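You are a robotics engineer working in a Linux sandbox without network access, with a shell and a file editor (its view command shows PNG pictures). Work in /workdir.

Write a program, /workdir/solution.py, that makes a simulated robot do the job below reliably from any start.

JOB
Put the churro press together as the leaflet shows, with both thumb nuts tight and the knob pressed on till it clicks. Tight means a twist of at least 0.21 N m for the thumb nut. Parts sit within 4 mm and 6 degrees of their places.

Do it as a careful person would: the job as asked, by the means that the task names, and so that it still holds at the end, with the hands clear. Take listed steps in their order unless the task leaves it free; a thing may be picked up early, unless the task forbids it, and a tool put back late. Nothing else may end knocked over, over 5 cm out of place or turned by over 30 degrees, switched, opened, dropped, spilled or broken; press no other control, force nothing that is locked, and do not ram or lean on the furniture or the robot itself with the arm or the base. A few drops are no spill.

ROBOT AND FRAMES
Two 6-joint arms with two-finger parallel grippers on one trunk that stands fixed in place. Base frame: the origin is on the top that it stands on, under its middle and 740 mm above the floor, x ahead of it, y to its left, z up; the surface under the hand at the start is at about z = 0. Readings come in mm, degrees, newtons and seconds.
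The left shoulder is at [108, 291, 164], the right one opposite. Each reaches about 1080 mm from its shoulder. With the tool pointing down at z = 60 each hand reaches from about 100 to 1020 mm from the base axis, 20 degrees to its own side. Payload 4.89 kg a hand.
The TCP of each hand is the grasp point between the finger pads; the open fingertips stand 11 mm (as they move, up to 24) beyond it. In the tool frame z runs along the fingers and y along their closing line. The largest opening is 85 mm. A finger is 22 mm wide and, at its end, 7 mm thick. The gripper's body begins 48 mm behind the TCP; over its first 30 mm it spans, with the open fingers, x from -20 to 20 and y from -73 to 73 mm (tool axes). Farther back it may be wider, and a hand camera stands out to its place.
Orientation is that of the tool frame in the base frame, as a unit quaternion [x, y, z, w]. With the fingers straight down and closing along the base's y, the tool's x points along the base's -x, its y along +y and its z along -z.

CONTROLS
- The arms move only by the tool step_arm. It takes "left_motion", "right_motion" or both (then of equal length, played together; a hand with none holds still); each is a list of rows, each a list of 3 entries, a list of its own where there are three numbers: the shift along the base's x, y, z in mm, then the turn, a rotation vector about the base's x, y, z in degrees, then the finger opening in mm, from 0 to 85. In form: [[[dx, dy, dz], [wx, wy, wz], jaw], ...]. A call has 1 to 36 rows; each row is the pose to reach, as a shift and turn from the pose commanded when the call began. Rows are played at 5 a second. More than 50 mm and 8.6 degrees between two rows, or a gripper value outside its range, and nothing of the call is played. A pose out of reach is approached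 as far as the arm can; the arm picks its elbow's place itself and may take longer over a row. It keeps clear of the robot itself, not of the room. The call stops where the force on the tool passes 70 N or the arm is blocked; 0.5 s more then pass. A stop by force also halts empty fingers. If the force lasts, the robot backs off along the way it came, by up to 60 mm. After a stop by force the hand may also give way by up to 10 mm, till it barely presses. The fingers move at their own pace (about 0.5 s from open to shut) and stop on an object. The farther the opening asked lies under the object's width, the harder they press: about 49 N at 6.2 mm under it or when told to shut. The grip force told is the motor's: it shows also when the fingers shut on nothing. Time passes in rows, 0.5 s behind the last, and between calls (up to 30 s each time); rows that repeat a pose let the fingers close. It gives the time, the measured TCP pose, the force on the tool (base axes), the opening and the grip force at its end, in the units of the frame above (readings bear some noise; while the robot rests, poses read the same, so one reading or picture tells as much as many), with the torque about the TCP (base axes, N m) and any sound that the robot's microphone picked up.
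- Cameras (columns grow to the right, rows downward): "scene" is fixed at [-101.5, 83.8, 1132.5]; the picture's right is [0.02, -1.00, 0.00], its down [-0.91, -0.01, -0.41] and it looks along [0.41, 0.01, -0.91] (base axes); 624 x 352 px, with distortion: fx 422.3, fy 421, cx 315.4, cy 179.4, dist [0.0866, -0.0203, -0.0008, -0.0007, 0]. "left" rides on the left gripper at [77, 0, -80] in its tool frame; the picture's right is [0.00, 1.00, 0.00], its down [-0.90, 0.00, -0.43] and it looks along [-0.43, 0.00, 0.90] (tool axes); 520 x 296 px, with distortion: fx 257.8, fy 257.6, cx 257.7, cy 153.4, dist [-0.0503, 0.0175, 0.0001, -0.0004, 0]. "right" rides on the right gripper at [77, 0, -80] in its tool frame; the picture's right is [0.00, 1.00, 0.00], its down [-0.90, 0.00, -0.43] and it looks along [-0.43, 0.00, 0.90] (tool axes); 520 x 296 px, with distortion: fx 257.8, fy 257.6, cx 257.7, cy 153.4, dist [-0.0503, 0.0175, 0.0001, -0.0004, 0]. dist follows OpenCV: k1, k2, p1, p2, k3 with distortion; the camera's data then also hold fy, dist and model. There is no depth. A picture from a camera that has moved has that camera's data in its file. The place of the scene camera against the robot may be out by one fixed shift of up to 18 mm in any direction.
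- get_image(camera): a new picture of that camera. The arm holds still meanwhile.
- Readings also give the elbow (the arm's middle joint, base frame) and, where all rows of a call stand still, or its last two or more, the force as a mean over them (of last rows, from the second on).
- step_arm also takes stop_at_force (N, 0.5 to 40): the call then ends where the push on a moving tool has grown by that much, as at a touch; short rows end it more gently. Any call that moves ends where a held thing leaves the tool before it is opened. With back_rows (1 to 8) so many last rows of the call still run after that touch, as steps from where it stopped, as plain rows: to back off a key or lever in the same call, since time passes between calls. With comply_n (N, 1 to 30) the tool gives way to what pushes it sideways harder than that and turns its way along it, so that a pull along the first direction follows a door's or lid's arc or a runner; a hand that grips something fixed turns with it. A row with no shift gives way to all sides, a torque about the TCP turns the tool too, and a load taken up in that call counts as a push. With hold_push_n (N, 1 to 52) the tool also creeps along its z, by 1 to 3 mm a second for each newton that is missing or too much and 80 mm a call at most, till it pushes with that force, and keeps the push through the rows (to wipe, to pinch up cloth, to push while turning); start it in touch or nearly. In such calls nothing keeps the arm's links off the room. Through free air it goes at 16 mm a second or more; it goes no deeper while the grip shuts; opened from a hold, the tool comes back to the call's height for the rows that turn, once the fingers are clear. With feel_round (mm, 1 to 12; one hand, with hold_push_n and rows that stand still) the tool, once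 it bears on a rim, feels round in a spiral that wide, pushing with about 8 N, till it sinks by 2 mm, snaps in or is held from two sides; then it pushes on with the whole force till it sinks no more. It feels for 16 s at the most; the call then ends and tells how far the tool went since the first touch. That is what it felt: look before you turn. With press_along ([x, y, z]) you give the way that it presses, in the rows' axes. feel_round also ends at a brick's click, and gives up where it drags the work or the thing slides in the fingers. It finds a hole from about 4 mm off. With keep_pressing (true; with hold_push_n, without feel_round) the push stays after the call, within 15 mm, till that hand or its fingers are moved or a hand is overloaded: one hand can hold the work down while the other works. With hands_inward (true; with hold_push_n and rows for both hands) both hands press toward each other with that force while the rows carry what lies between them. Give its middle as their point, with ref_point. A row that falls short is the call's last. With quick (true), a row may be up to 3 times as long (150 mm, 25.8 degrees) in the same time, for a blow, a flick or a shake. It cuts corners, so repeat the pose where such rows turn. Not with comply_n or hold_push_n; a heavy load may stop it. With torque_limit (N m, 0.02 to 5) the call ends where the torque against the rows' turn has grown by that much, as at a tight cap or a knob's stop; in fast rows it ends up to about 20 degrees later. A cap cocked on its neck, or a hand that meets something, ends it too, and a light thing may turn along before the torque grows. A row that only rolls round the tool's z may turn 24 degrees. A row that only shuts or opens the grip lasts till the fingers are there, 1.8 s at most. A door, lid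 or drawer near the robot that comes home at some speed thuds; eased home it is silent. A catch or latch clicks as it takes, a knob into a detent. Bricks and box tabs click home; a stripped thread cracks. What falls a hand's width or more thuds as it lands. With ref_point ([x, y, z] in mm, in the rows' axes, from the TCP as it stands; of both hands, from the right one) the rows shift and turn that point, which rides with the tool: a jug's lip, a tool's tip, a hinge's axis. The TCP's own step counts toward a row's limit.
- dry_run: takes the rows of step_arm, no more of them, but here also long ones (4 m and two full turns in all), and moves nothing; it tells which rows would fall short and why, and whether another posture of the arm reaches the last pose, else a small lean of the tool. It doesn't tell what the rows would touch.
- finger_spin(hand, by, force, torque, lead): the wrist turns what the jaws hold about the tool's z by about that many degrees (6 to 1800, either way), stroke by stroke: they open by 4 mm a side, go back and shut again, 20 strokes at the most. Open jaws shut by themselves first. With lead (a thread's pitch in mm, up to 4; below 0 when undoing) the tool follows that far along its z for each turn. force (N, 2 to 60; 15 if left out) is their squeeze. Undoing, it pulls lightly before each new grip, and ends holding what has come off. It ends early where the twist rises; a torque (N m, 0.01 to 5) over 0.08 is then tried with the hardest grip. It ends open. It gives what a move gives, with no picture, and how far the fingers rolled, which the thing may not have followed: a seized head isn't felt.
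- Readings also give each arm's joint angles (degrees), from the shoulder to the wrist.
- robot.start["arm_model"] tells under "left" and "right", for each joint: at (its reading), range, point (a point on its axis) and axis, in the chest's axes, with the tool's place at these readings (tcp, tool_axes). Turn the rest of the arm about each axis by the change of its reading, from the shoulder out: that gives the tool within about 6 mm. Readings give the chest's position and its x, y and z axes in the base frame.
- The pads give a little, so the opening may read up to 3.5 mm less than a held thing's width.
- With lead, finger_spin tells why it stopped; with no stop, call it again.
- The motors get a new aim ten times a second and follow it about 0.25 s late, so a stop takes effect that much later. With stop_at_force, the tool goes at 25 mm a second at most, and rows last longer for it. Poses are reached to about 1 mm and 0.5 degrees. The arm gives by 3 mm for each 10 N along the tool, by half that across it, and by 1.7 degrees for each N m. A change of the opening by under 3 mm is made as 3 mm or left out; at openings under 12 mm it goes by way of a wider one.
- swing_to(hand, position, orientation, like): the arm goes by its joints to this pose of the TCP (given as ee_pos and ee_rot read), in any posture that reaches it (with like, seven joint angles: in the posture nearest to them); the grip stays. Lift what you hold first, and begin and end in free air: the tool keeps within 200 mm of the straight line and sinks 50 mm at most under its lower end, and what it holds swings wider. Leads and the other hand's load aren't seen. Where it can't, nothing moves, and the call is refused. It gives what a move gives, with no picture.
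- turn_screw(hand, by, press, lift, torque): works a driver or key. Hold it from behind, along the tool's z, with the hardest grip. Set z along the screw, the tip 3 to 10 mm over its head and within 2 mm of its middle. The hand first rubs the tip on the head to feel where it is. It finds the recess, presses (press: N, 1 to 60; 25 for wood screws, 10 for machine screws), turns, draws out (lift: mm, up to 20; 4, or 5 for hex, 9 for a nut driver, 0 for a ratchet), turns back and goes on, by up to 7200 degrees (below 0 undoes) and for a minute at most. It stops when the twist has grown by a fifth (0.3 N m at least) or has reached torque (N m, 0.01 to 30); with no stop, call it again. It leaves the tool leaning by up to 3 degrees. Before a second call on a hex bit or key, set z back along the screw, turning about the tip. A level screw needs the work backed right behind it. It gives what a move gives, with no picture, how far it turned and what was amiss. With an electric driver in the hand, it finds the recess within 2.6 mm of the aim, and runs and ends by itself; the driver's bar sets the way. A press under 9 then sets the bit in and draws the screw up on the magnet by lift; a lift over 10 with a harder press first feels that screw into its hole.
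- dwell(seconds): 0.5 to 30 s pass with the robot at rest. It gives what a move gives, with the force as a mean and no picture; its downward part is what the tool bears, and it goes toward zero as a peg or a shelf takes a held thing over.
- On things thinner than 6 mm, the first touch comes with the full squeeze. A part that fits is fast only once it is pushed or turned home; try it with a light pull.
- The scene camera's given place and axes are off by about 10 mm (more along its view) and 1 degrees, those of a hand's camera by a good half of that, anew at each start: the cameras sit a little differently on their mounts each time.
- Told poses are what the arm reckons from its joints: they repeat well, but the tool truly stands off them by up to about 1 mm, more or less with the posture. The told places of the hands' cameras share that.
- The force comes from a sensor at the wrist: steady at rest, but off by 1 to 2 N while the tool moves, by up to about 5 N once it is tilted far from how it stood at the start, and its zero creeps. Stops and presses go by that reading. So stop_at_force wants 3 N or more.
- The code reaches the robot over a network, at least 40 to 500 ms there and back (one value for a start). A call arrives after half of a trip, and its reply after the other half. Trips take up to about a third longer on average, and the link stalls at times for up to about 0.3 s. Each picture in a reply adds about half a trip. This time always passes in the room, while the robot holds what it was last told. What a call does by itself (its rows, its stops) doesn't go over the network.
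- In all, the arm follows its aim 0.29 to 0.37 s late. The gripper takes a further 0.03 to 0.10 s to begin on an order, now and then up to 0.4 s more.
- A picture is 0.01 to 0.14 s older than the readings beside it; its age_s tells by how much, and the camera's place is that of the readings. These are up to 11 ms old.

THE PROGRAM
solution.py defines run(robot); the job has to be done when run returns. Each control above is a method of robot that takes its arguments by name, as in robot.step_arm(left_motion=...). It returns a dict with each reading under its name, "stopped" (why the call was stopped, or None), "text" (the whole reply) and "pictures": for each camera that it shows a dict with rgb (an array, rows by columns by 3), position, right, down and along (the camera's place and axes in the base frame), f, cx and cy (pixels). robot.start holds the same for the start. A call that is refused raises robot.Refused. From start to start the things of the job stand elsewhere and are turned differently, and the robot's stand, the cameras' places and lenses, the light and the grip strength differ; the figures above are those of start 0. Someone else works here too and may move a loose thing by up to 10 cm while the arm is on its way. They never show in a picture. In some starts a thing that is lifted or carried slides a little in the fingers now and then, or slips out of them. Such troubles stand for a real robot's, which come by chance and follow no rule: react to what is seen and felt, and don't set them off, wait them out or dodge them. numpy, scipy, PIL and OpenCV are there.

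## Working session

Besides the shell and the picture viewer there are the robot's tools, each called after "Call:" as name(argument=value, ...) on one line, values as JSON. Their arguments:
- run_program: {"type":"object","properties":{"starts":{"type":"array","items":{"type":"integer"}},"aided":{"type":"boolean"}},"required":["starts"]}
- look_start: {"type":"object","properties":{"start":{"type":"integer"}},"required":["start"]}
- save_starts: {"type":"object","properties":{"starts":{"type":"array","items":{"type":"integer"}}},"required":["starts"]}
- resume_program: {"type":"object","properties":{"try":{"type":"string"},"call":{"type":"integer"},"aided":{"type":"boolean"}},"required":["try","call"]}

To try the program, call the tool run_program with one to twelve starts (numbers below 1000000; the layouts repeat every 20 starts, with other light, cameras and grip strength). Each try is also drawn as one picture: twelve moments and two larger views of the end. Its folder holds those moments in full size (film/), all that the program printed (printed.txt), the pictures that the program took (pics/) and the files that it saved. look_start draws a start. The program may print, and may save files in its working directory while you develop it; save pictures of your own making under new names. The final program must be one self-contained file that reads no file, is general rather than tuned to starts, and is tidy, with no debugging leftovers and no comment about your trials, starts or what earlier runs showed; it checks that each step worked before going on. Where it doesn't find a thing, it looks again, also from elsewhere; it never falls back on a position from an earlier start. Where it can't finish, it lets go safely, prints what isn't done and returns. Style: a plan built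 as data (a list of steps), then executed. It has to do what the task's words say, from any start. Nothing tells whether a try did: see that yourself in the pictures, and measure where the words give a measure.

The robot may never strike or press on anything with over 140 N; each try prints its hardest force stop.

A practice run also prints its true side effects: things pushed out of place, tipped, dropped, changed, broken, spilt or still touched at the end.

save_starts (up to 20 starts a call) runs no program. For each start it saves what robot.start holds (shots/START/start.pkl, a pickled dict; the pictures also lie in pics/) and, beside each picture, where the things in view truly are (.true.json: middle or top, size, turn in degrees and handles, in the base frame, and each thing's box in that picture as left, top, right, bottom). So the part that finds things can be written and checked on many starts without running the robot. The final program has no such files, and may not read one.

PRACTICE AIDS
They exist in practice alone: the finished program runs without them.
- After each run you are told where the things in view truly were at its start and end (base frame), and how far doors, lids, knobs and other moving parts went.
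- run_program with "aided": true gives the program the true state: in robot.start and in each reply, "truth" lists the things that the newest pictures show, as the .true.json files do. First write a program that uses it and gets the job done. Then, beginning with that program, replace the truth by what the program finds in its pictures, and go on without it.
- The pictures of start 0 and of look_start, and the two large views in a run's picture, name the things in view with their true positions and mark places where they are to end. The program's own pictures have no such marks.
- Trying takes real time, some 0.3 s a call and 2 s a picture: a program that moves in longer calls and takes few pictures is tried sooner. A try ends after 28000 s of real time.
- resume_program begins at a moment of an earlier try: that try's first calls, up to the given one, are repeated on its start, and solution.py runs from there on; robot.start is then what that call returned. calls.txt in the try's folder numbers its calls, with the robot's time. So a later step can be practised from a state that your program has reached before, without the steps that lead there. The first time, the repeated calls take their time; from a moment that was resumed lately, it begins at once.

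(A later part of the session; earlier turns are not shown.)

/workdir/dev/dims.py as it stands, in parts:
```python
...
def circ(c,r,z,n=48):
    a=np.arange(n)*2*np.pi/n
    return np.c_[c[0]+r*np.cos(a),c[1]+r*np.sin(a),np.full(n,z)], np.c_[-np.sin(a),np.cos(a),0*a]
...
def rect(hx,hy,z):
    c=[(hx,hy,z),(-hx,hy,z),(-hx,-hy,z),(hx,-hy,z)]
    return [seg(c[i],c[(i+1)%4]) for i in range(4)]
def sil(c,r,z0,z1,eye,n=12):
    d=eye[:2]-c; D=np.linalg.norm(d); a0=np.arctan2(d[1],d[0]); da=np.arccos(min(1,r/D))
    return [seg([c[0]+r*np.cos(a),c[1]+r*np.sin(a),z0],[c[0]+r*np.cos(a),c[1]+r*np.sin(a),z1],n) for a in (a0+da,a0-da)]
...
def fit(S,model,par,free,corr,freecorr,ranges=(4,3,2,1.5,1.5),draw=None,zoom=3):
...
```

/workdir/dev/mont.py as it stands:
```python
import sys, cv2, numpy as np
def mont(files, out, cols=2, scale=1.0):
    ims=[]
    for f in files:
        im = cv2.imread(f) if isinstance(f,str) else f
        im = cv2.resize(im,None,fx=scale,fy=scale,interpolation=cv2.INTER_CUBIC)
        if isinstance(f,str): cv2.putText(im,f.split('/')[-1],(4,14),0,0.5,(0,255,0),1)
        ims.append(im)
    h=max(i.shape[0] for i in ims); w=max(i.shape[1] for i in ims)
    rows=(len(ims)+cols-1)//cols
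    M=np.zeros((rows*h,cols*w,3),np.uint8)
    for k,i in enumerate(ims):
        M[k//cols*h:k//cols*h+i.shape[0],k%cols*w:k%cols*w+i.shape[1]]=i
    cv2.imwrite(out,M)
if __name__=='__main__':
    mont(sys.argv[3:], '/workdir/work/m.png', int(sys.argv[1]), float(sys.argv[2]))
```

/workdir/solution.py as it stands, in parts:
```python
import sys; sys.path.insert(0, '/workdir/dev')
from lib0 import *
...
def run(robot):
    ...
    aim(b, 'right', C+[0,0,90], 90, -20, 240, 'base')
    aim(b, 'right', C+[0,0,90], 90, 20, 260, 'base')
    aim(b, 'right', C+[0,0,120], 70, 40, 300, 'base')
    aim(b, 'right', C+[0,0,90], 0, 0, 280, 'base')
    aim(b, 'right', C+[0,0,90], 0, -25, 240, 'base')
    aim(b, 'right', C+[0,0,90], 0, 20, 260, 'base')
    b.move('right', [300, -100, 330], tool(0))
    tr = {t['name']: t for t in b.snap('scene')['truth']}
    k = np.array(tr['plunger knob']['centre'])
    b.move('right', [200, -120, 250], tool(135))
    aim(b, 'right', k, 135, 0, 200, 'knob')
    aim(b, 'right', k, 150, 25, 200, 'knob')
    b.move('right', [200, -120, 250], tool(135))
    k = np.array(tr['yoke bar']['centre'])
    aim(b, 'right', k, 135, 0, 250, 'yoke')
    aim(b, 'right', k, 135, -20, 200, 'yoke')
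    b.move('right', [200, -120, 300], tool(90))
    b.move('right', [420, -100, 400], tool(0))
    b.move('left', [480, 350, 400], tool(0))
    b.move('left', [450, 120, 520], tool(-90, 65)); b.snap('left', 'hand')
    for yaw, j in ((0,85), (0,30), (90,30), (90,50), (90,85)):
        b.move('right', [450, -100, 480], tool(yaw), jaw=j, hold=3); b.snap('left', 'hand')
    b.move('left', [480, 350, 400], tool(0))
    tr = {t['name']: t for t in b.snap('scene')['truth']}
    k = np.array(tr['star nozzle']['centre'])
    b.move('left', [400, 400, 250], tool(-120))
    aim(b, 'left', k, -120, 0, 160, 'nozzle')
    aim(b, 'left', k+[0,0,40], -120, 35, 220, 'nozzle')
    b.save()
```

View /workdir/work/m.png

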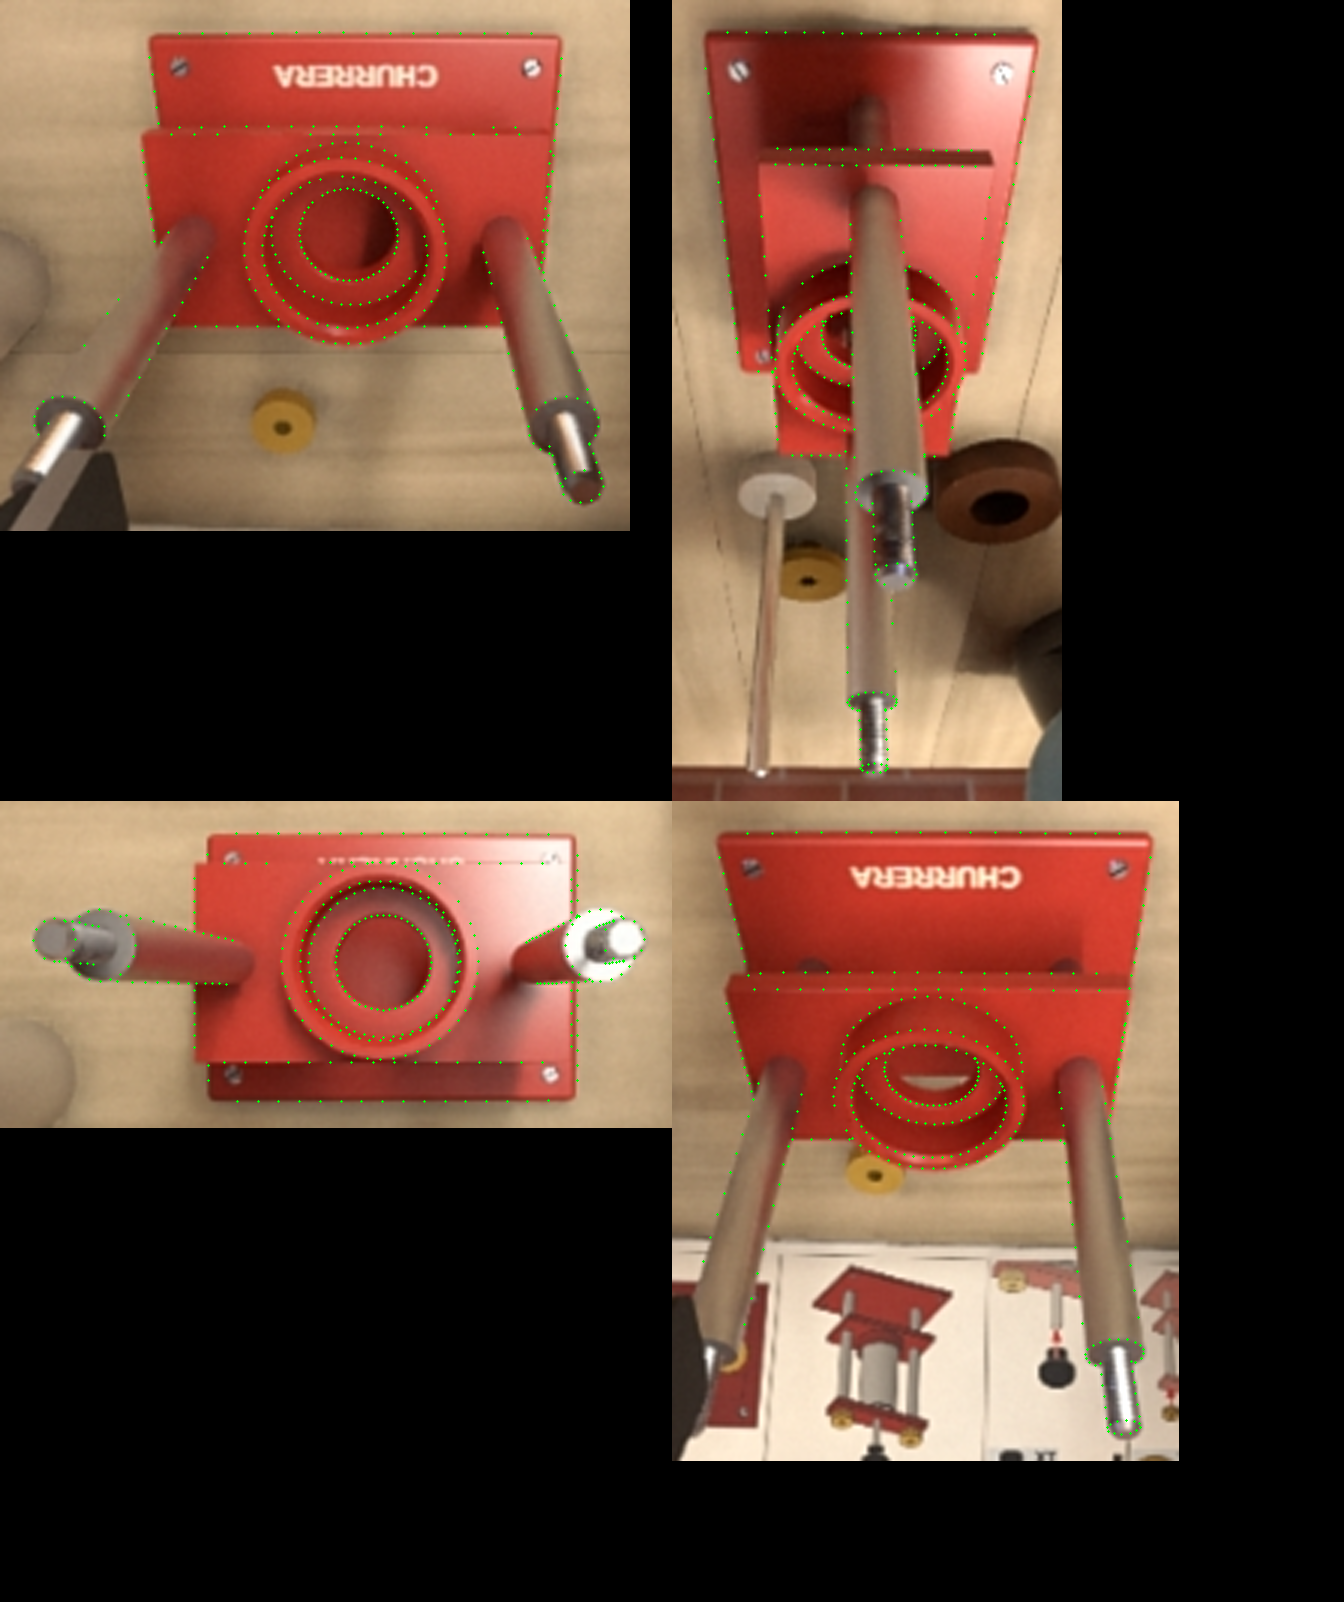

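```bash
cd /workdir/dev; cat > lib1.py <<'EOF'
import pickle, time
import numpy as np, cv2
from scipy.spatial.transform import Rotation as Rot
np.set_printoptions(precision=2,suppress=True,linewidth=200)
DOWN = np.diag([-1.0, 1.0, -1.0])
def Rz(d): return Rot.from_euler('z', d, degrees=True).as_matrix()
def Ry(d): return Rot.from_euler('y', d, degrees=True).as_matrix()
def tool(yaw, pitch=0.0):
    return Rz(yaw) @ Ry(-pitch) @ DOWN
a=np.radians(25.47)
MOUNT=np.array([[0,1,0],[-np.cos(a),0,-np.sin(a)],[-np.sin(a),0,np.cos(a)]]).T
MP={'left':np.array([77,0,-79.6]),'right':np.array([77,0,-78.2])}
class Bot:
    def __init__(s, robot):
        s.r = robot; s.last = robot.start; s.jaw = {h: min(85,s.last[h+'_grip_width']) for h in ('left','right')}; s.shots = []
        s.cmd = {h: s.pose(h) for h in ('left','right')}
    def pose(s, h):
        return np.array(s.last[h+'_ee_pos'], float), Rot.from_quat(s.last[h+'_ee_rot']).as_matrix()
    def move(s, h, p=None, R=None, jaw=None, step=45, astep=8, hold=0, **kw):
        p0, R0 = s.cmd[h]
        if R is None: R = R0
        if p is None: p = p0
        if jaw is not None: s.jaw[h] = jaw
        d = np.array(p, float) - p0; w = Rot.from_matrix(R @ R0.T).as_rotvec(degrees=True)
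        n = int(max(1, np.ceil(np.linalg.norm(d)/step), np.ceil(np.linalg.norm(w)/astep)))
        rows = [[(d*k/n).tolist(), (w*k/n).tolist(), s.jaw[h]] for k in list(range(1, n+1))+[n]*hold]
        s.last = s.r.step_arm(**{h+'_motion': rows}, **kw)
        p1, R1 = s.pose(h)
        s.cmd[h] = (p1, R1) if s.last['stopped'] or 'hold_push_n' in kw or 'comply_n' in kw else (np.array(p,float), R)
        print('move', h, np.round(p,1), 'err', np.round(p1-p,2), np.round(Rot.from_matrix(R1@R.T).as_rotvec(degrees=True),2), 'stop', s.last['stopped'], 'F', s.last[h+'_contact_force'], 'T', s.last[h+'_wrist_torque'], 'w', s.last[h+'_grip_width'], s.last[h+'_grip_force'], 't', s.last['t'], s.extra())
        return s.last
    def extra(s):
        return {k:v for k,v in s.last.items() if k not in ('stopped','text','t','truth','pictures') and not k.startswith(('left_','right_','chest','left joints','right joints'))}
    def snap(s, cam, tag=''):
        r = s.r.get_image(camera=cam)
        pic = dict(r['pictures'][cam]); pic['tag'] = tag; pic['cam'] = cam
        pic['reading'] = {k: v for k, v in s.last.items() if k != 'pictures'}
        pic['truth'] = r.get('truth')
        if cam!='scene':
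            R=np.array([pic['right'],pic['down'],pic['along']]).T@MOUNT.T; p=pic['position']-R@MP[cam]
            print('   snap',len(s.shots),tag,'cam-cmd',p-s.cmd[cam][0],Rot.from_matrix(R@s.cmd[cam][1].T).as_rotvec(degrees=True))
        s.shots.append(pic)
        return r
    def truth(s, name, near=None, cam='scene'):
        T=[t for t in s.r.get_image(camera=cam)['truth'] if t['name']==name]
        if near is not None: T.sort(key=lambda t:np.linalg.norm(np.array(t['centre'][:2])-near[:2]))
        return T[0]
    def aim(b, h, target, yaw, pitch, dist, tag):
        R = tool(yaw, pitch)
        p = np.array(target, float) - R@[-0.43, 0, 0.903]*dist - R @ [77, 0, -80]
        b.move(h, p, R); b.snap(h, tag)
    def save(s):
        pickle.dump(s.shots, open('shots.pkl', 'wb'))
EOF
cat > ex3.py <<'EOF'
import sys; sys.path.insert(0, '/workdir/dev')
from lib1 import *
def pick(b,h,name,yaw,z,near=None,open_=85):
    for k in range(3):
        c=np.array(b.truth(name,near,h if k else 'scene')['centre'])
        if k==0: b.move(h,[c[0],c[1],260],tool(yaw),jaw=open_)
        if k==1:
            b.move(h,[c[0],c[1],z+90]); b.snap(h,name); b.move(h,[c[0],c[1],z+40]); b.snap(h,name)
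    b.move(h,[c[0],c[1],z+40]); b.move(h,[c[0],c[1],z]); b.snap(h,name); b.move(h,jaw=0); b.snap(h,name+' held')
    b.move(h,[c[0],c[1],300]); b.snap(h,name+' held')
    return c
def put(b,h,c,yaw,z):
    b.move(h,[c[0],c[1],300],tool(yaw)); b.move(h,[c[0],c[1],z+10]); b.move(h,[c[0],c[1],z-3],stop_at_force=5); b.move(h,jaw=85); b.move(h,[c[0],c[1],300])
def run(robot):
  b = Bot(robot)
  try:
    C = np.array([260., 50., 0])
    b.move('right', [400, -300, 380], tool(0))
    b.move('left', [400, 300, 380], tool(0))
    for j in (85, 60, 40, 20, 85):
        b.move('left', jaw=j); b.snap('left', 'jaw')
    for yaw,pitch in ((0,0),(0,-22),(-45,0),(-90,15),(-135,0),(-170,0)):
        b.aim('left', C+[0,0,90], yaw, pitch, 255, 'base')
    b.move('left', [400, 300, 380], tool(-60))
    b.move('left', [430, 70, 480], tool(-90, 65))
    b.move('right', [430, -150, 440], tool(-90), jaw=50); b.snap('left','hand')
    b.move('right', [430, -150, 440], tool(0), jaw=50); b.snap('left','hand')
    b.move('left', [430, 70, 400], tool(-90, 85))
    for name,z,yaw in (('plunger knob',38,135),('thumb nut',25,0)):
        c=pick(b,'right',name,yaw,z,np.array([250,-255]))
        b.move('right', [430, -100, 430], tool(0)); b.snap('left',name+' side')
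        b.move('right', [430, -100, 410], tool(90,40)); b.snap('left',name+' under')
        b.move('right', [350, -200, 400], tool(45))
        put(b,'right',c,yaw,z)
    b.move('left', [400, 300, 380], tool(-20))
    b.move('right', [430, -70, 400], tool(90, 85))
    for name,z,yaw in (('star nozzle',36,-90),('plunger',160,0)):
        c=pick(b,'left',name,yaw,z)
        b.move('left', [c[0],c[1], 450]);b.move('left', [430, 120, 430 if z<100 else 560], tool(0)); b.snap('right',name+' side')
        if z<100: b.move('left', [430, 100, 410], tool(-90,40)); b.snap('right',name+' under')
        else: b.move('left', [430, 120, 450], tool(0)); b.snap('right',name+' side')
        b.move('left', [350, 250, 450], tool(-45))
        put(b,'left',c,yaw,z)
  finally:
    b.save()
EOF
cp ex3.py ../solution.py
```

```text
(no output)
```

Call:
run_program(starts=[0], aided=true)

```text
start 0: the program ran to its end; ended at 182 s after 135 calls; force stops 0; side effects: none; picture: runs/005_start0/film.png
truly, at the start (base frame, mm): star nozzle middle [288.0, 293.0, 12.0], turned 153.0 degrees; press barrel middle [307.0, -115.0, 50.0], turned 32.0 degrees; plunger middle [304.0, 215.0, 83.0], turned -88.0 degrees; yoke bar middle [15.0, -195.0, 6.0], turned -138.0 degrees; thumb nut middle [250.0, -255.0, 8.0], turned 95.0 degrees; thumb nut middle [377.0, 12.0, 8.0], turned -134.0 degrees; plunger knob middle [104.0, -47.0, 17.0], turned 132.0 degrees; leaflet middle [546.0, 27.0, 133.0], turned -92.0 degrees
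truly, at the end (base frame, mm): star nozzle middle [288.0, 292.0, 12.0], turned 162.0 degrees; press barrel middle [307.0, -115.0, 50.0], turned 32.0 degrees; plunger middle [305.0, 215.0, 83.0], turned -82.0 degrees; yoke bar middle [15.0, -195.0, 6.0], turned -138.0 degrees; thumb nut middle [251.0, -254.0, 8.0], turned 100.0 degrees; thumb nut middle [377.0, 12.0, 8.0], turned -134.0 degrees; plunger knob middle [104.0, -48.0, 17.0], turned 132.0 degrees; wooden ring middle [180.0, 220.0, 10.0], turned -90.0 degrees; leaflet middle [546.0, 27.0, 133.0], turned -92.0 degrees
ove left [304. 215. 200.] err [-0.8 -0.4  0.1] [ 0.34 -0.23 -0.34] stop None F [-0.4, 0.5, 1.3] T [-0.07, -0.06, 0.01] w 85.2 0.2 t 161.3 {}
move left [304. 215. 160.] err [-0.3 -0.1 -0.3] [ 0.34 -0.23 -0.34] stop None F [-0.2, 0.3, 0.6] T [-0.04, -0.05, 0.01] w 85.2 0.1 t 162.3 {}
   snap 36 plunger cam-cmd [-0.07  0.08 -0.07] [ 0.26 -0.17 -0.44]
move left [304. 215. 160.] err [-0.2 -0.1  0. ] [ 0.34 -0.23 -0.34] stop None F [-0.5, 0.2, 1.5] T [-0.01, -0.08, 0.02] w 10.0 48.6 t 164.1 {}
   snap 37 plunger held cam-cmd [-0.03  0.08  0.05] [ 0.26 -0.19 -0.43]
move left [304. 215. 300.] err [-0.1  0.  -0.1] [ 0.34 -0.23 -0.34] stop None F [-0.5, 0.6, 0.1] T [-0.07, -0.09, -0.01] w 10.0 48.2 t 166.0 {}
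   snap 38 plunger held cam-cmd [ 0.13  0.35 -0.17] [ 0.28 -0.17 -0.4 ]
move left [304. 215. 450.] err [-0.8  0.5 -0.3] [ 0.34 -0.23 -0.34] stop None F [-0.6, 0.0, -0.3] T [-0.01, -0.1, -0.01] w 10.0 48.7 t 167.9 {}
move left [430 120 560] err [ 0.1 -0.1 -0.2] [ 0.   -0.34 -0.46] stop None F [-0.6, 0.4, 0.1] T [-0.07, -0.1, -0.01] w 10.0 49.2 t 169.8 {}
   snap 39 plunger side cam-cmd [-0.18 -1.35  2.65] [-0.03 -0.11 -0.17]
move left [430 120 450] err [-0.3 -0.1 -0.8] [ 0.   -0.46 -0.34] stop None F [-0.1, 0.3, 0.5] T [-0.05, -0.04, 0.02] w 10.0 48.6 t 171.5 {}
   snap 40 plunger side cam-cmd [-0.35 -0.95  2.55] [-0.03 -0.11 -0.12]
move left [350 250 450] err [-0.8  0.1 -0.3] [-0.39 -0.34 -0.43] stop None F [0.1, -0.2, 0.1] T [0.04, 0.0, 0.01] w 10.0 49.2 t 173.9 {}
move left [304. 215. 300.] err [-0.4 -0.3 -0.1] [ 0.   -0.34 -0.23] stop None F [-0.1, 0.7, 1.0] T [-0.08, -0.01, 0.02] w 10.0 48.9 t 175.9 {}
move left [304. 215. 170.] err [-0.4 -0.1  0.5] [ 0.   -0.46 -0.34] stop None F [-0.3, 0.1, 0.7] T [-0.02, -0.06, 0.01] w 10.0 48.4 t 177.3 {}
move left [304. 215. 157.] err [-0.1 -0.3 11.7] [ 0.   -0.34 -0.34] stop stopped in row 1 (left hand): the force on the tool changed by as much as was asked; the commanded pose now lies on the row's line, as far along as the tool got F [0.0, 0.2, 1.3] T [-0.04, -0.08, 0.0] w 10.0 48.9 t 178.6 {'stopped in row 1 (left hand)': "the force on the tool changed by as much as was asked; the commanded pose now lies on the row's line, as far along as the tool got"}
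move left [303.9 214.7 168.7] err [ 0.   0.  -0.1] [0. 0. 0.] stop None F [-0.5, 0.4, 0.9] T [-0.06, -0.1, 0.01] w 85.2 0.1 t 180.2 {}
move left [304. 215. 300.] err [-0.6  0.  -0.5] [0. 0. 0.] stop None F [-0.2, 0.6, 0.2] T [-0.09, -0.04, 0.0] w 85.2 0.1 t 181.6 {}
```

```bash
cd /workdir/runs/005_start0; grep -E "snap|stopped" printed.txt | cut -c1-230; grep -E " w [1-7]" printed.txt | cut -c1-190 | sed -n '4,40p' | awk 'NR%3==0'; python3 -c "
import pickle,sys,cv2
sys.path.insert(0,'/workdir/dev')
from mont import mont
S=pickle.load(open('shots.pkl','rb'))
print([(i,s['tag']) for i,s in enumerate(S)])
ids=[i for i,s in enumerate(S) if s['tag'].endswith(('side','under','hand'))]
print(ids)
mont([S[i]['rgb'][...,::-1] for i in ids],'/workdir/work/m.png',3,1.0)
ids=[i for i,s in enumerate(S) if s['tag'].endswith(('held'))]
mont([S[i]['rgb'][...,::-1] for i in ids],'/workdir/work/m1.png',3,1.0)
"
```

```text
   snap 0 jaw cam-cmd [-0.01  0.55 -0.11] [ 0.    0.08 -0.04]
   snap 1 jaw cam-cmd [-0.01  0.55 -0.11] [ 0.    0.08 -0.04]
   snap 2 jaw cam-cmd [-0.01  0.55 -0.21] [-0.    0.08 -0.04]
   snap 3 jaw cam-cmd [-0.02  0.55 -0.21] [-0.    0.08 -0.04]
   snap 4 jaw cam-cmd [-0.03  0.54 -0.32] [-0.01  0.09 -0.04]
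   snap 5 base cam-cmd [-0.59  0.63 -0.2 ] [ 0.08  0.03 -0.06]
   snap 6 base cam-cmd [ 0.54  0.72 -0.16] [-0.24  0.06 -0.07]
   snap 7 base cam-cmd [-0.2   0.68  0.14] [-0.19 -0.14 -0.02]
   snap 8 base cam-cmd [-0.39  0.26 -0.01] [-0.14  0.13  0.14]
   snap 9 base cam-cmd [-0.35  0.12  0.41] [0.05 0.03 0.02]
   snap 10 base cam-cmd [-0.04  0.78 -0.43] [0.17 0.06 0.17]
   snap 11 hand cam-cmd [-0.39  1.44 -0.06] [ 0.28 -0.1   0.15]
   snap 12 hand cam-cmd [-0.42  1.34 -0.06] [ 0.28 -0.11  0.14]
   snap 13 plunger knob cam-cmd [ 0.42 -0.27  0.15] [ 0.04 -0.09 -0.14]
   snap 14 plunger knob cam-cmd [ 0.41 -0.08  0.16] [ 0.04 -0.09 -0.13]
   snap 15 plunger knob cam-cmd [-0.07 -0.26 -0.17] [ 0.04 -0.11 -0.14]
   snap 16 plunger knob held cam-cmd [-0.04 -0.3   0.05] [ 0.08 -0.12 -0.15]
   snap 17 plunger knob held cam-cmd [ 0.   -0.46 -0.63] [ 0.05 -0.09 -0.14]
   snap 18 plunger knob side cam-cmd [ 0.2   0.98 -0.65] [ 0.01 -0.15 -0.01]
   snap 19 plunger knob under cam-cmd [ 0.19  0.98 -0.65] [ 0.01 -0.15 -0.02]
move right [104. -47.  35.] err [ 0.1 -0.6  3. ] [ 0.11 -0.04 -0.18] stop stopped in row 1 (right hand): the force on the tool changed by as much as was asked; the commanded pose now lies on the row's line, as far along as the too
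   snap 20 thumb nut cam-cmd [-0.05  1.43 -0.56] [ 0.02 -0.03  0.22]
   snap 21 thumb nut cam-cmd [-0.09  0.56 -0.08] [-0.02 -0.01  0.21]
   snap 22 thumb nut cam-cmd [-0.17  0.41  1.32] [ 0.01 -0.02  0.22]
   snap 23 thumb nut held cam-cmd [-0.13  0.46  1.26] [ 0.   -0.05  0.19]
   snap 24 thumb nut held cam-cmd [-0.28  0.37  1.42] [-0.   -0.02  0.21]
   snap 25 thumb nut side cam-cmd [ 0.21  1.08 -0.65] [ 0.01 -0.15 -0.01]
   snap 26 thumb nut under cam-cmd [ 0.19  0.98 -0.65] [ 0.01 -0.15 -0.02]
   snap 27 star nozzle cam-cmd [0.04 0.65 0.15] [ 0.03 -0.19 -0.01]
   snap 28 star nozzle cam-cmd [ 0.1   0.55 -0.56] [ 0.04 -0.15 -0.  ]
   snap 29 star nozzle cam-cmd [-0.31  0.66  0.15] [ 0.04 -0.18 -0.04]
   snap 30 star nozzle held cam-cmd [-0.42  0.66  0.35] [ 0.04 -0.21 -0.01]
   snap 31 star nozzle held cam-cmd [-0.4   0.58 -0.28] [ 0.06 -0.16 -0.02]
   snap 32 star nozzle side cam-cmd [-0.22 -1.15  2.55] [-0.03 -0.11 -0.14]
   snap 33 star nozzle under cam-cmd [-0.24 -1.05  2.54] [-0.04 -0.11 -0.13]
move left [288. 293.  33.] err [0.4 0.5 3.6] [0.32 0.   0.16] stop stopped in row 1 (left hand): the force on the tool changed by as much as was asked; the commanded pose now lies on the row's line, as far along as the tool got F 
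   snap 34 plunger cam-cmd [ 0.23  0.13 -0.37] [ 0.28 -0.17 -0.42]
   snap 35 plunger cam-cmd [-0.66 -0.1  -0.15] [ 0.28 -0.18 -0.43]
   snap 36 plunger cam-cmd [-0.07  0.08 -0.07] [ 0.26 -0.17 -0.44]
   snap 37 plunger held cam-cmd [-0.03  0.08  0.05] [ 0.26 -0.19 -0.43]
   snap 38 plunger held cam-cmd [ 0.13  0.35 -0.17] [ 0.28 -0.17 -0.4 ]
   snap 39 plunger side cam-cmd [-0.18 -1.35  2.65] [-0.03 -0.11 -0.17]
   snap 40 plunger side cam-cmd [-0.35 -0.95  2.55] [-0.03 -0.11 -0.12]
move left [304. 215. 157.] err [-0.1 -0.3 11.7] [ 0.   -0.34 -0.34] stop stopped in row 1 (left hand): the force on the tool changed by as much as was asked; the commanded pose now lies on the row's line, as far along as the tool 
move right [104. -47.  38.] err [-0.4 -0.5  0.1] [ 0.02 -0.26 -0.03] stop None F [0.2, -0.4, 0.9] T [0.01, 0.06, 0.0] w 37.6 48.7 t 53.4 {}
move right [ 430 -100  410] err [ 0.2 -0.2  0. ] [ 0.2  -0.15 -0.06] stop None F [-2.8, 1.7, -1.8] T [-0.02, -0.36, -0.21] w 37.6 48.4 t 64.0 {}
move right [104. -47.  48.] err [ 0.2 -0.4 -0.3] [ 0.11 -0.04 -0.13] stop None F [0.1, 0.1, -0.1] T [-0.01, -0.01, 0.02] w 37.6 49.1 t 71.9 {}
move right [ 250. -255.  300.] err [-0.4  0.5  0.9] [0.   0.   0.23] stop None F [0.0, 0.0, -1.5] T [0.0, 0.01, -0.05] w 29.6 48.2 t 93.4 {}
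move right [ 350 -200  400] err [-0.8  0.8  1.5] [-0.04  0.11  0.18] stop None F [0.1, -0.1, -0.9] T [0.03, 0.02, 0.0] w 29.6 47.6 t 102.6 {}
move right [ 250. -255.   22.] err [-0.5  0.8  4.4] [ 0.   -0.11  0.34] stop None F [-0.6, -0.3, 1.1] T [-0.02, -0.01, -0.01] w 29.6 47.7 t 107.8 {}
move left [288. 293. 450.] err [-0.1  0.4 -0.8] [ 0.   -0.16 -0.  ] stop None F [0.0, 0.2, -1.6] T [-0.02, -0.03, 0.0] w 50.4 48.8 t 134.6 {}
move left [350 250 450] err [ 0.2  0.6 -0.3] [ 0.17 -0.19 -0.18] stop None F [-0.1, 0.0, -0.6] T [0.01, -0.05, 0.0] w 50.0 46.3 t 144.3 {}
move left [288. 293.  33.] err [0.4 0.5 3.6] [0.32 0.   0.16] stop stopped in row 1 (left hand): the force on the tool changed by as much as was asked; the commanded pose now lies on the row
move left [304. 215. 450.] err [-0.8  0.5 -0.3] [ 0.34 -0.23 -0.34] stop None F [-0.6, 0.0, -0.3] T [-0.01, -0.1, -0.01] w 10.0 48.7 t 167.9 {}
move left [350 250 450] err [-0.8  0.1 -0.3] [-0.39 -0.34 -0.43] stop None F [0.1, -0.2, 0.1] T [0.04, 0.0, 0.01] w 10.0 49.2 t 173.9 {}
move left [304. 215. 157.] err [-0.1 -0.3 11.7] [ 0.   -0.34 -0.34] stop stopped in row 1 (left hand): the force on the tool changed by as much as was asked; the commanded pose now lies on t
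[(0, 'jaw'), (1, 'jaw'), (2, 'jaw'), (3, 'jaw'), (4, 'jaw'), (5, 'base'), (6, 'base'), (7, 'base'), (8, 'base'), (9, 'base'), (10, 'base'), (11, 'hand'), (12, 'hand'), (13, 'plunger knob'), (14, 'plunger knob'), (15, 'plunger knob'), (16, 'plunger knob held'), (17, 'plunger knob held'), (18, 'plunger knob side'), (19, 'plunger knob under'), (20, 'thumb nut'), (21, 'thumb nut'), (22, 'thumb nut'), (23, 'thumb nut held'), (24, 'thumb nut held'), (25, 'thumb nut side'), (26, 'thumb nut under'), (27, 'star nozzle'), (28, 'star nozzle'), (29, 'star nozzle'), (30, 'star nozzle held'), (31, 'star nozzle held'), (32, 'star nozzle side'), (33, 'star nozzle under'), (34, 'plunger'), (35, 'plunger'), (36, 'plunger'), (37, 'plunger held'), (38, 'plunger held'), (39, 'plunger side'), (40, 'plunger side')]
[11, 12, 18, 19, 25, 26, 32, 33, 39, 40]
```

View /workdir/work/m.png

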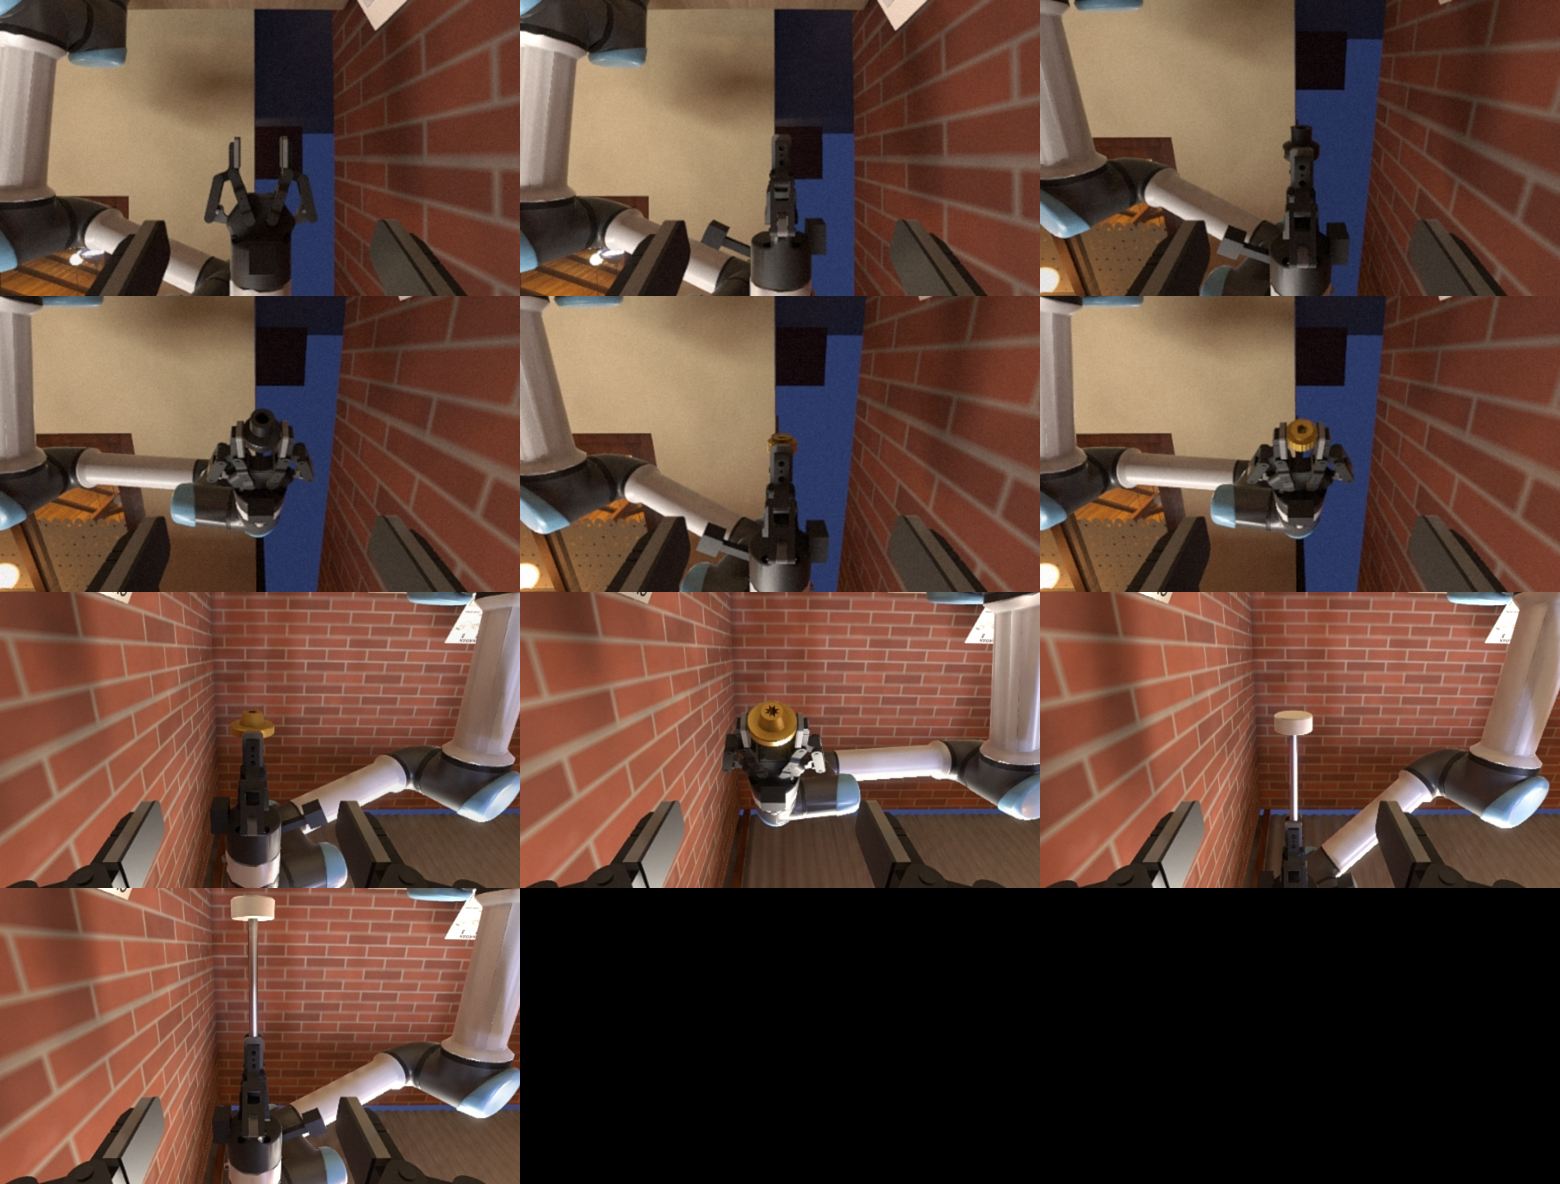

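View /workdir/work/m1.png

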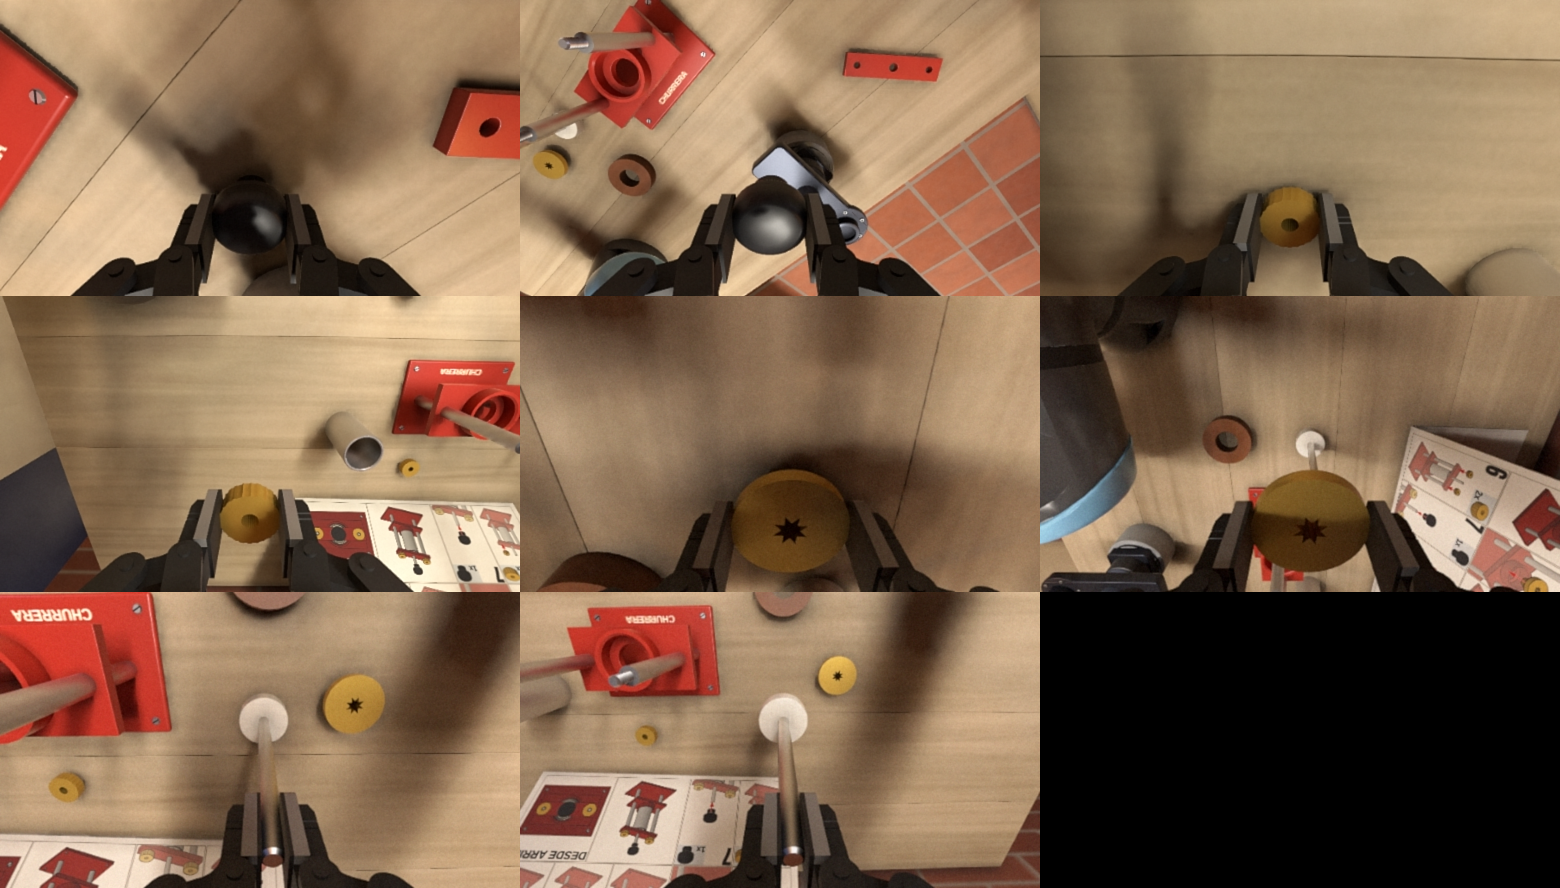

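```bash
cd /workdir/dev; cat > dims2.py <<'EOF'
from dims import *
S5=pickle.load(open('/workdir/runs/005_start0/shots.pkl','rb'))
S4=pickle.load(open('/workdir/runs/004_start0/shots.pkl','rb'))
S3=pickle.load(open('/workdir/runs/003_start0/shots.pkl','rb'))
par=dict(x=260,y=50,yaw=0,px=58,py=80,pz=3.2,hx=35,hy=66,hz=68,hz0=58,ro=32,ri=26.1,cz=85.7,rh=16.6,fz=68,ty=52,rp=7.5,sz=178,rs=4,tz=199.5,z=0)
cr,p=fit([S4[i] for i in [7]+list(range(8,21))+[22]],frame,par,['x','y','yaw','z','tz','cz'],np.array([3.16,-2.86,-9.93,.19,.38,0]),True)
cl,p=fit(S5[4:11],frame,par,['x','y','yaw','z','tz','cz'],np.array([-4,-2,6,0,0,0.]),True,ranges=(10,8,6,4,3,2,1.5,1.5))
pickle.dump((cl,cr),open('corr0.pkl','wb'))
o=np.zeros(2)
def nozzle(p,eye): return [circ(o,p['r'],p['t']),circ(o,p['r'],p['b'])],[('cyl',o,p['r'],0,p['b'],p['t'])]
fit([S5[27],S5[28],S4[33],S4[34],S3[12],S3[13]],nozzle,dict(x=288,y=293,yaw=0,r=25,t=23,b=16),['x','y','r','t','b'],cl,False)
def plunger(p,eye): return [circ(o,p['r'],p['t']),circ(o,p['r'],0),circ(o,p['rr'],p['h'],16)]+sil(o,p['rr'],p['t'],p['h'],eye,30),[('cyl',o,p['r'],0,0,p['t']),('cyl',o,p['rr'],0,0,p['h'])]
fit([S5[34],S5[35],S4[33],S4[34],S3[12],S3[13],S5[5],S5[6]],plunger,dict(x=304,y=215,yaw=0,r=21.5,t=16,rr=5,h=165),['x','y','r','t','rr','h'],cl,False)
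def barrel(p,eye): return [circ(o,p['r'],p['t']),circ(o,p['ri'],p['t']),circ(o,p['r'],0)]+sil(o,p['r'],0,p['t'],eye,20),[('cyl',o,p['r'],p['ri'],0,p['t'])]
fit([S4[i] for i in (7,11,17,18,19,20)],barrel,dict(x=307,y=-115,yaw=0,r=25.5,ri=22.3,t=100),['x','y','r','t','ri'],cr,False)
def yoke(p,eye): return rect(p['a'],p['b'],12)+rect(p['a'],p['b'],0)+[circ(o,p['rc'],12,16)]+[circ(np.array([s*p['d'],0]),p['rh'],12,16) for s in (1,-1)],[('box',p['a'],p['b'],0,12)]
fit([S4[i] for i in (23,24,25)],yoke,dict(x=15,y=-195,yaw=-138,a=68,b=16,rc=6,rh=5,d=52),['x','y','yaw','a','b','rc','rh','d'],cr,False)
def nut(p,eye): return [circ(o,p['r'],p['t']),circ(o,p['r'],p['b']),circ(o,p['rh'],p['t'],16)],[('cyl',o,p['r'],0,p['b'],p['t'])]
fit([S5[20],S5[21],S3[9],S3[10],S3[7]],nut,dict(x=250,y=-255,yaw=0,r=15,t=15,b=4,rh=4),['x','y','r','t','b','rh'],cr,False)
def crop(s,x,y,w=60,h=45,z=6): return cv2.resize(s['rgb'][y-h:y+h,x-w:x+w,::-1],None,fx=z,fy=z,interpolation=cv2.INTER_CUBIC)
g=lambda a:(255*(a/255.)**.6).astype(np.uint8)
mont([g(crop(S5[18],260,145,40,30,8)),g(crop(S5[25],260,150,40,30,8)),g(crop(S5[32],252,135,40,30,8)),g(crop(S4[23],340,105,53,40,6)),g(crop(S5[17],250,213,64,48,5)),g(crop(S5[24],250,215,64,48,5))],'/workdir/work/m.png',2)
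EOF
time python3 dims2.py
```

```text
corr [  3.16  -2.72 -10.04   0.21   0.38   0.02] mad 0.219 5390
{'x': 260.71, 'y': 49.58, 'yaw': -0.09, 'px': 58.0, 'py': 80.0, 'pz': 3.2, 'hx': 35.0, 'hy': 66.0, 'hz': 68.0, 'hz0': 58.0, 'ro': 32.0, 'ri': 26.1, 'cz': 85.51, 'rh': 16.6, 'fz': 68.0, 'ty': 52.0, 'rp': 7.5, 'sz': 178.0, 'rs': 4.0, 'tz': 197.22, 'z': 0.23}
corr [-6.23 -3.05  9.08  0.7   0.5  -0.03] mad 0.202 2273
{'x': 259.77, 'y': 50.44, 'yaw': -0.05, 'px': 58.0, 'py': 80.0, 'pz': 3.2, 'hx': 35.0, 'hy': 66.0, 'hz': 68.0, 'hz0': 58.0, 'ro': 32.0, 'ri': 26.1, 'cz': 84.94, 'rh': 16.6, 'fz': 68.0, 'ty': 52.0, 'rp': 7.5, 'sz': 178.0, 'rs': 4.0, 'tz': 197.52, 'z': 0.5}
corr [-6.23 -3.05  9.08  0.7   0.5  -0.03] mad 0.11 399
{'x': 288.12, 'y': 293.1, 'yaw': 0.0, 'r': 25.18, 't': 22.29, 'b': 14.5}
corr [-6.23 -3.05  9.08  0.7   0.5  -0.03] mad 0.2 846
{'x': 303.88, 'y': 214.95, 'yaw': 0.0, 'r': 21.32, 't': 16.78, 'rr': 4.75, 'h': 161.89}
corr [  3.16  -2.72 -10.04   0.21   0.38   0.02] mad 0.178 766
{'x': 308.01, 'y': -115.37, 'yaw': 0.0, 'r': 25.3, 'ri': 22.23, 't': 97.01}
corr [  3.16  -2.72 -10.04   0.21   0.38   0.02] mad 0.526 394
{'x': 15.6, 'y': -195.2, 'yaw': -137.94, 'a': 67.42, 'b': 15.77, 'rc': 5.81, 'rh': 4.57, 'd': 51.77}
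corr [  3.16  -2.72 -10.04   0.21   0.38   0.02] mad 0.13 428
{'x': 250.98, 'y': -255.4, 'yaw': 0.0, 'r': 14.85, 't': 13.66, 'b': 2.91, 'rh': 4.11}
real	0m10.128s
user	0m16.136s
sys	0m0.124s
```

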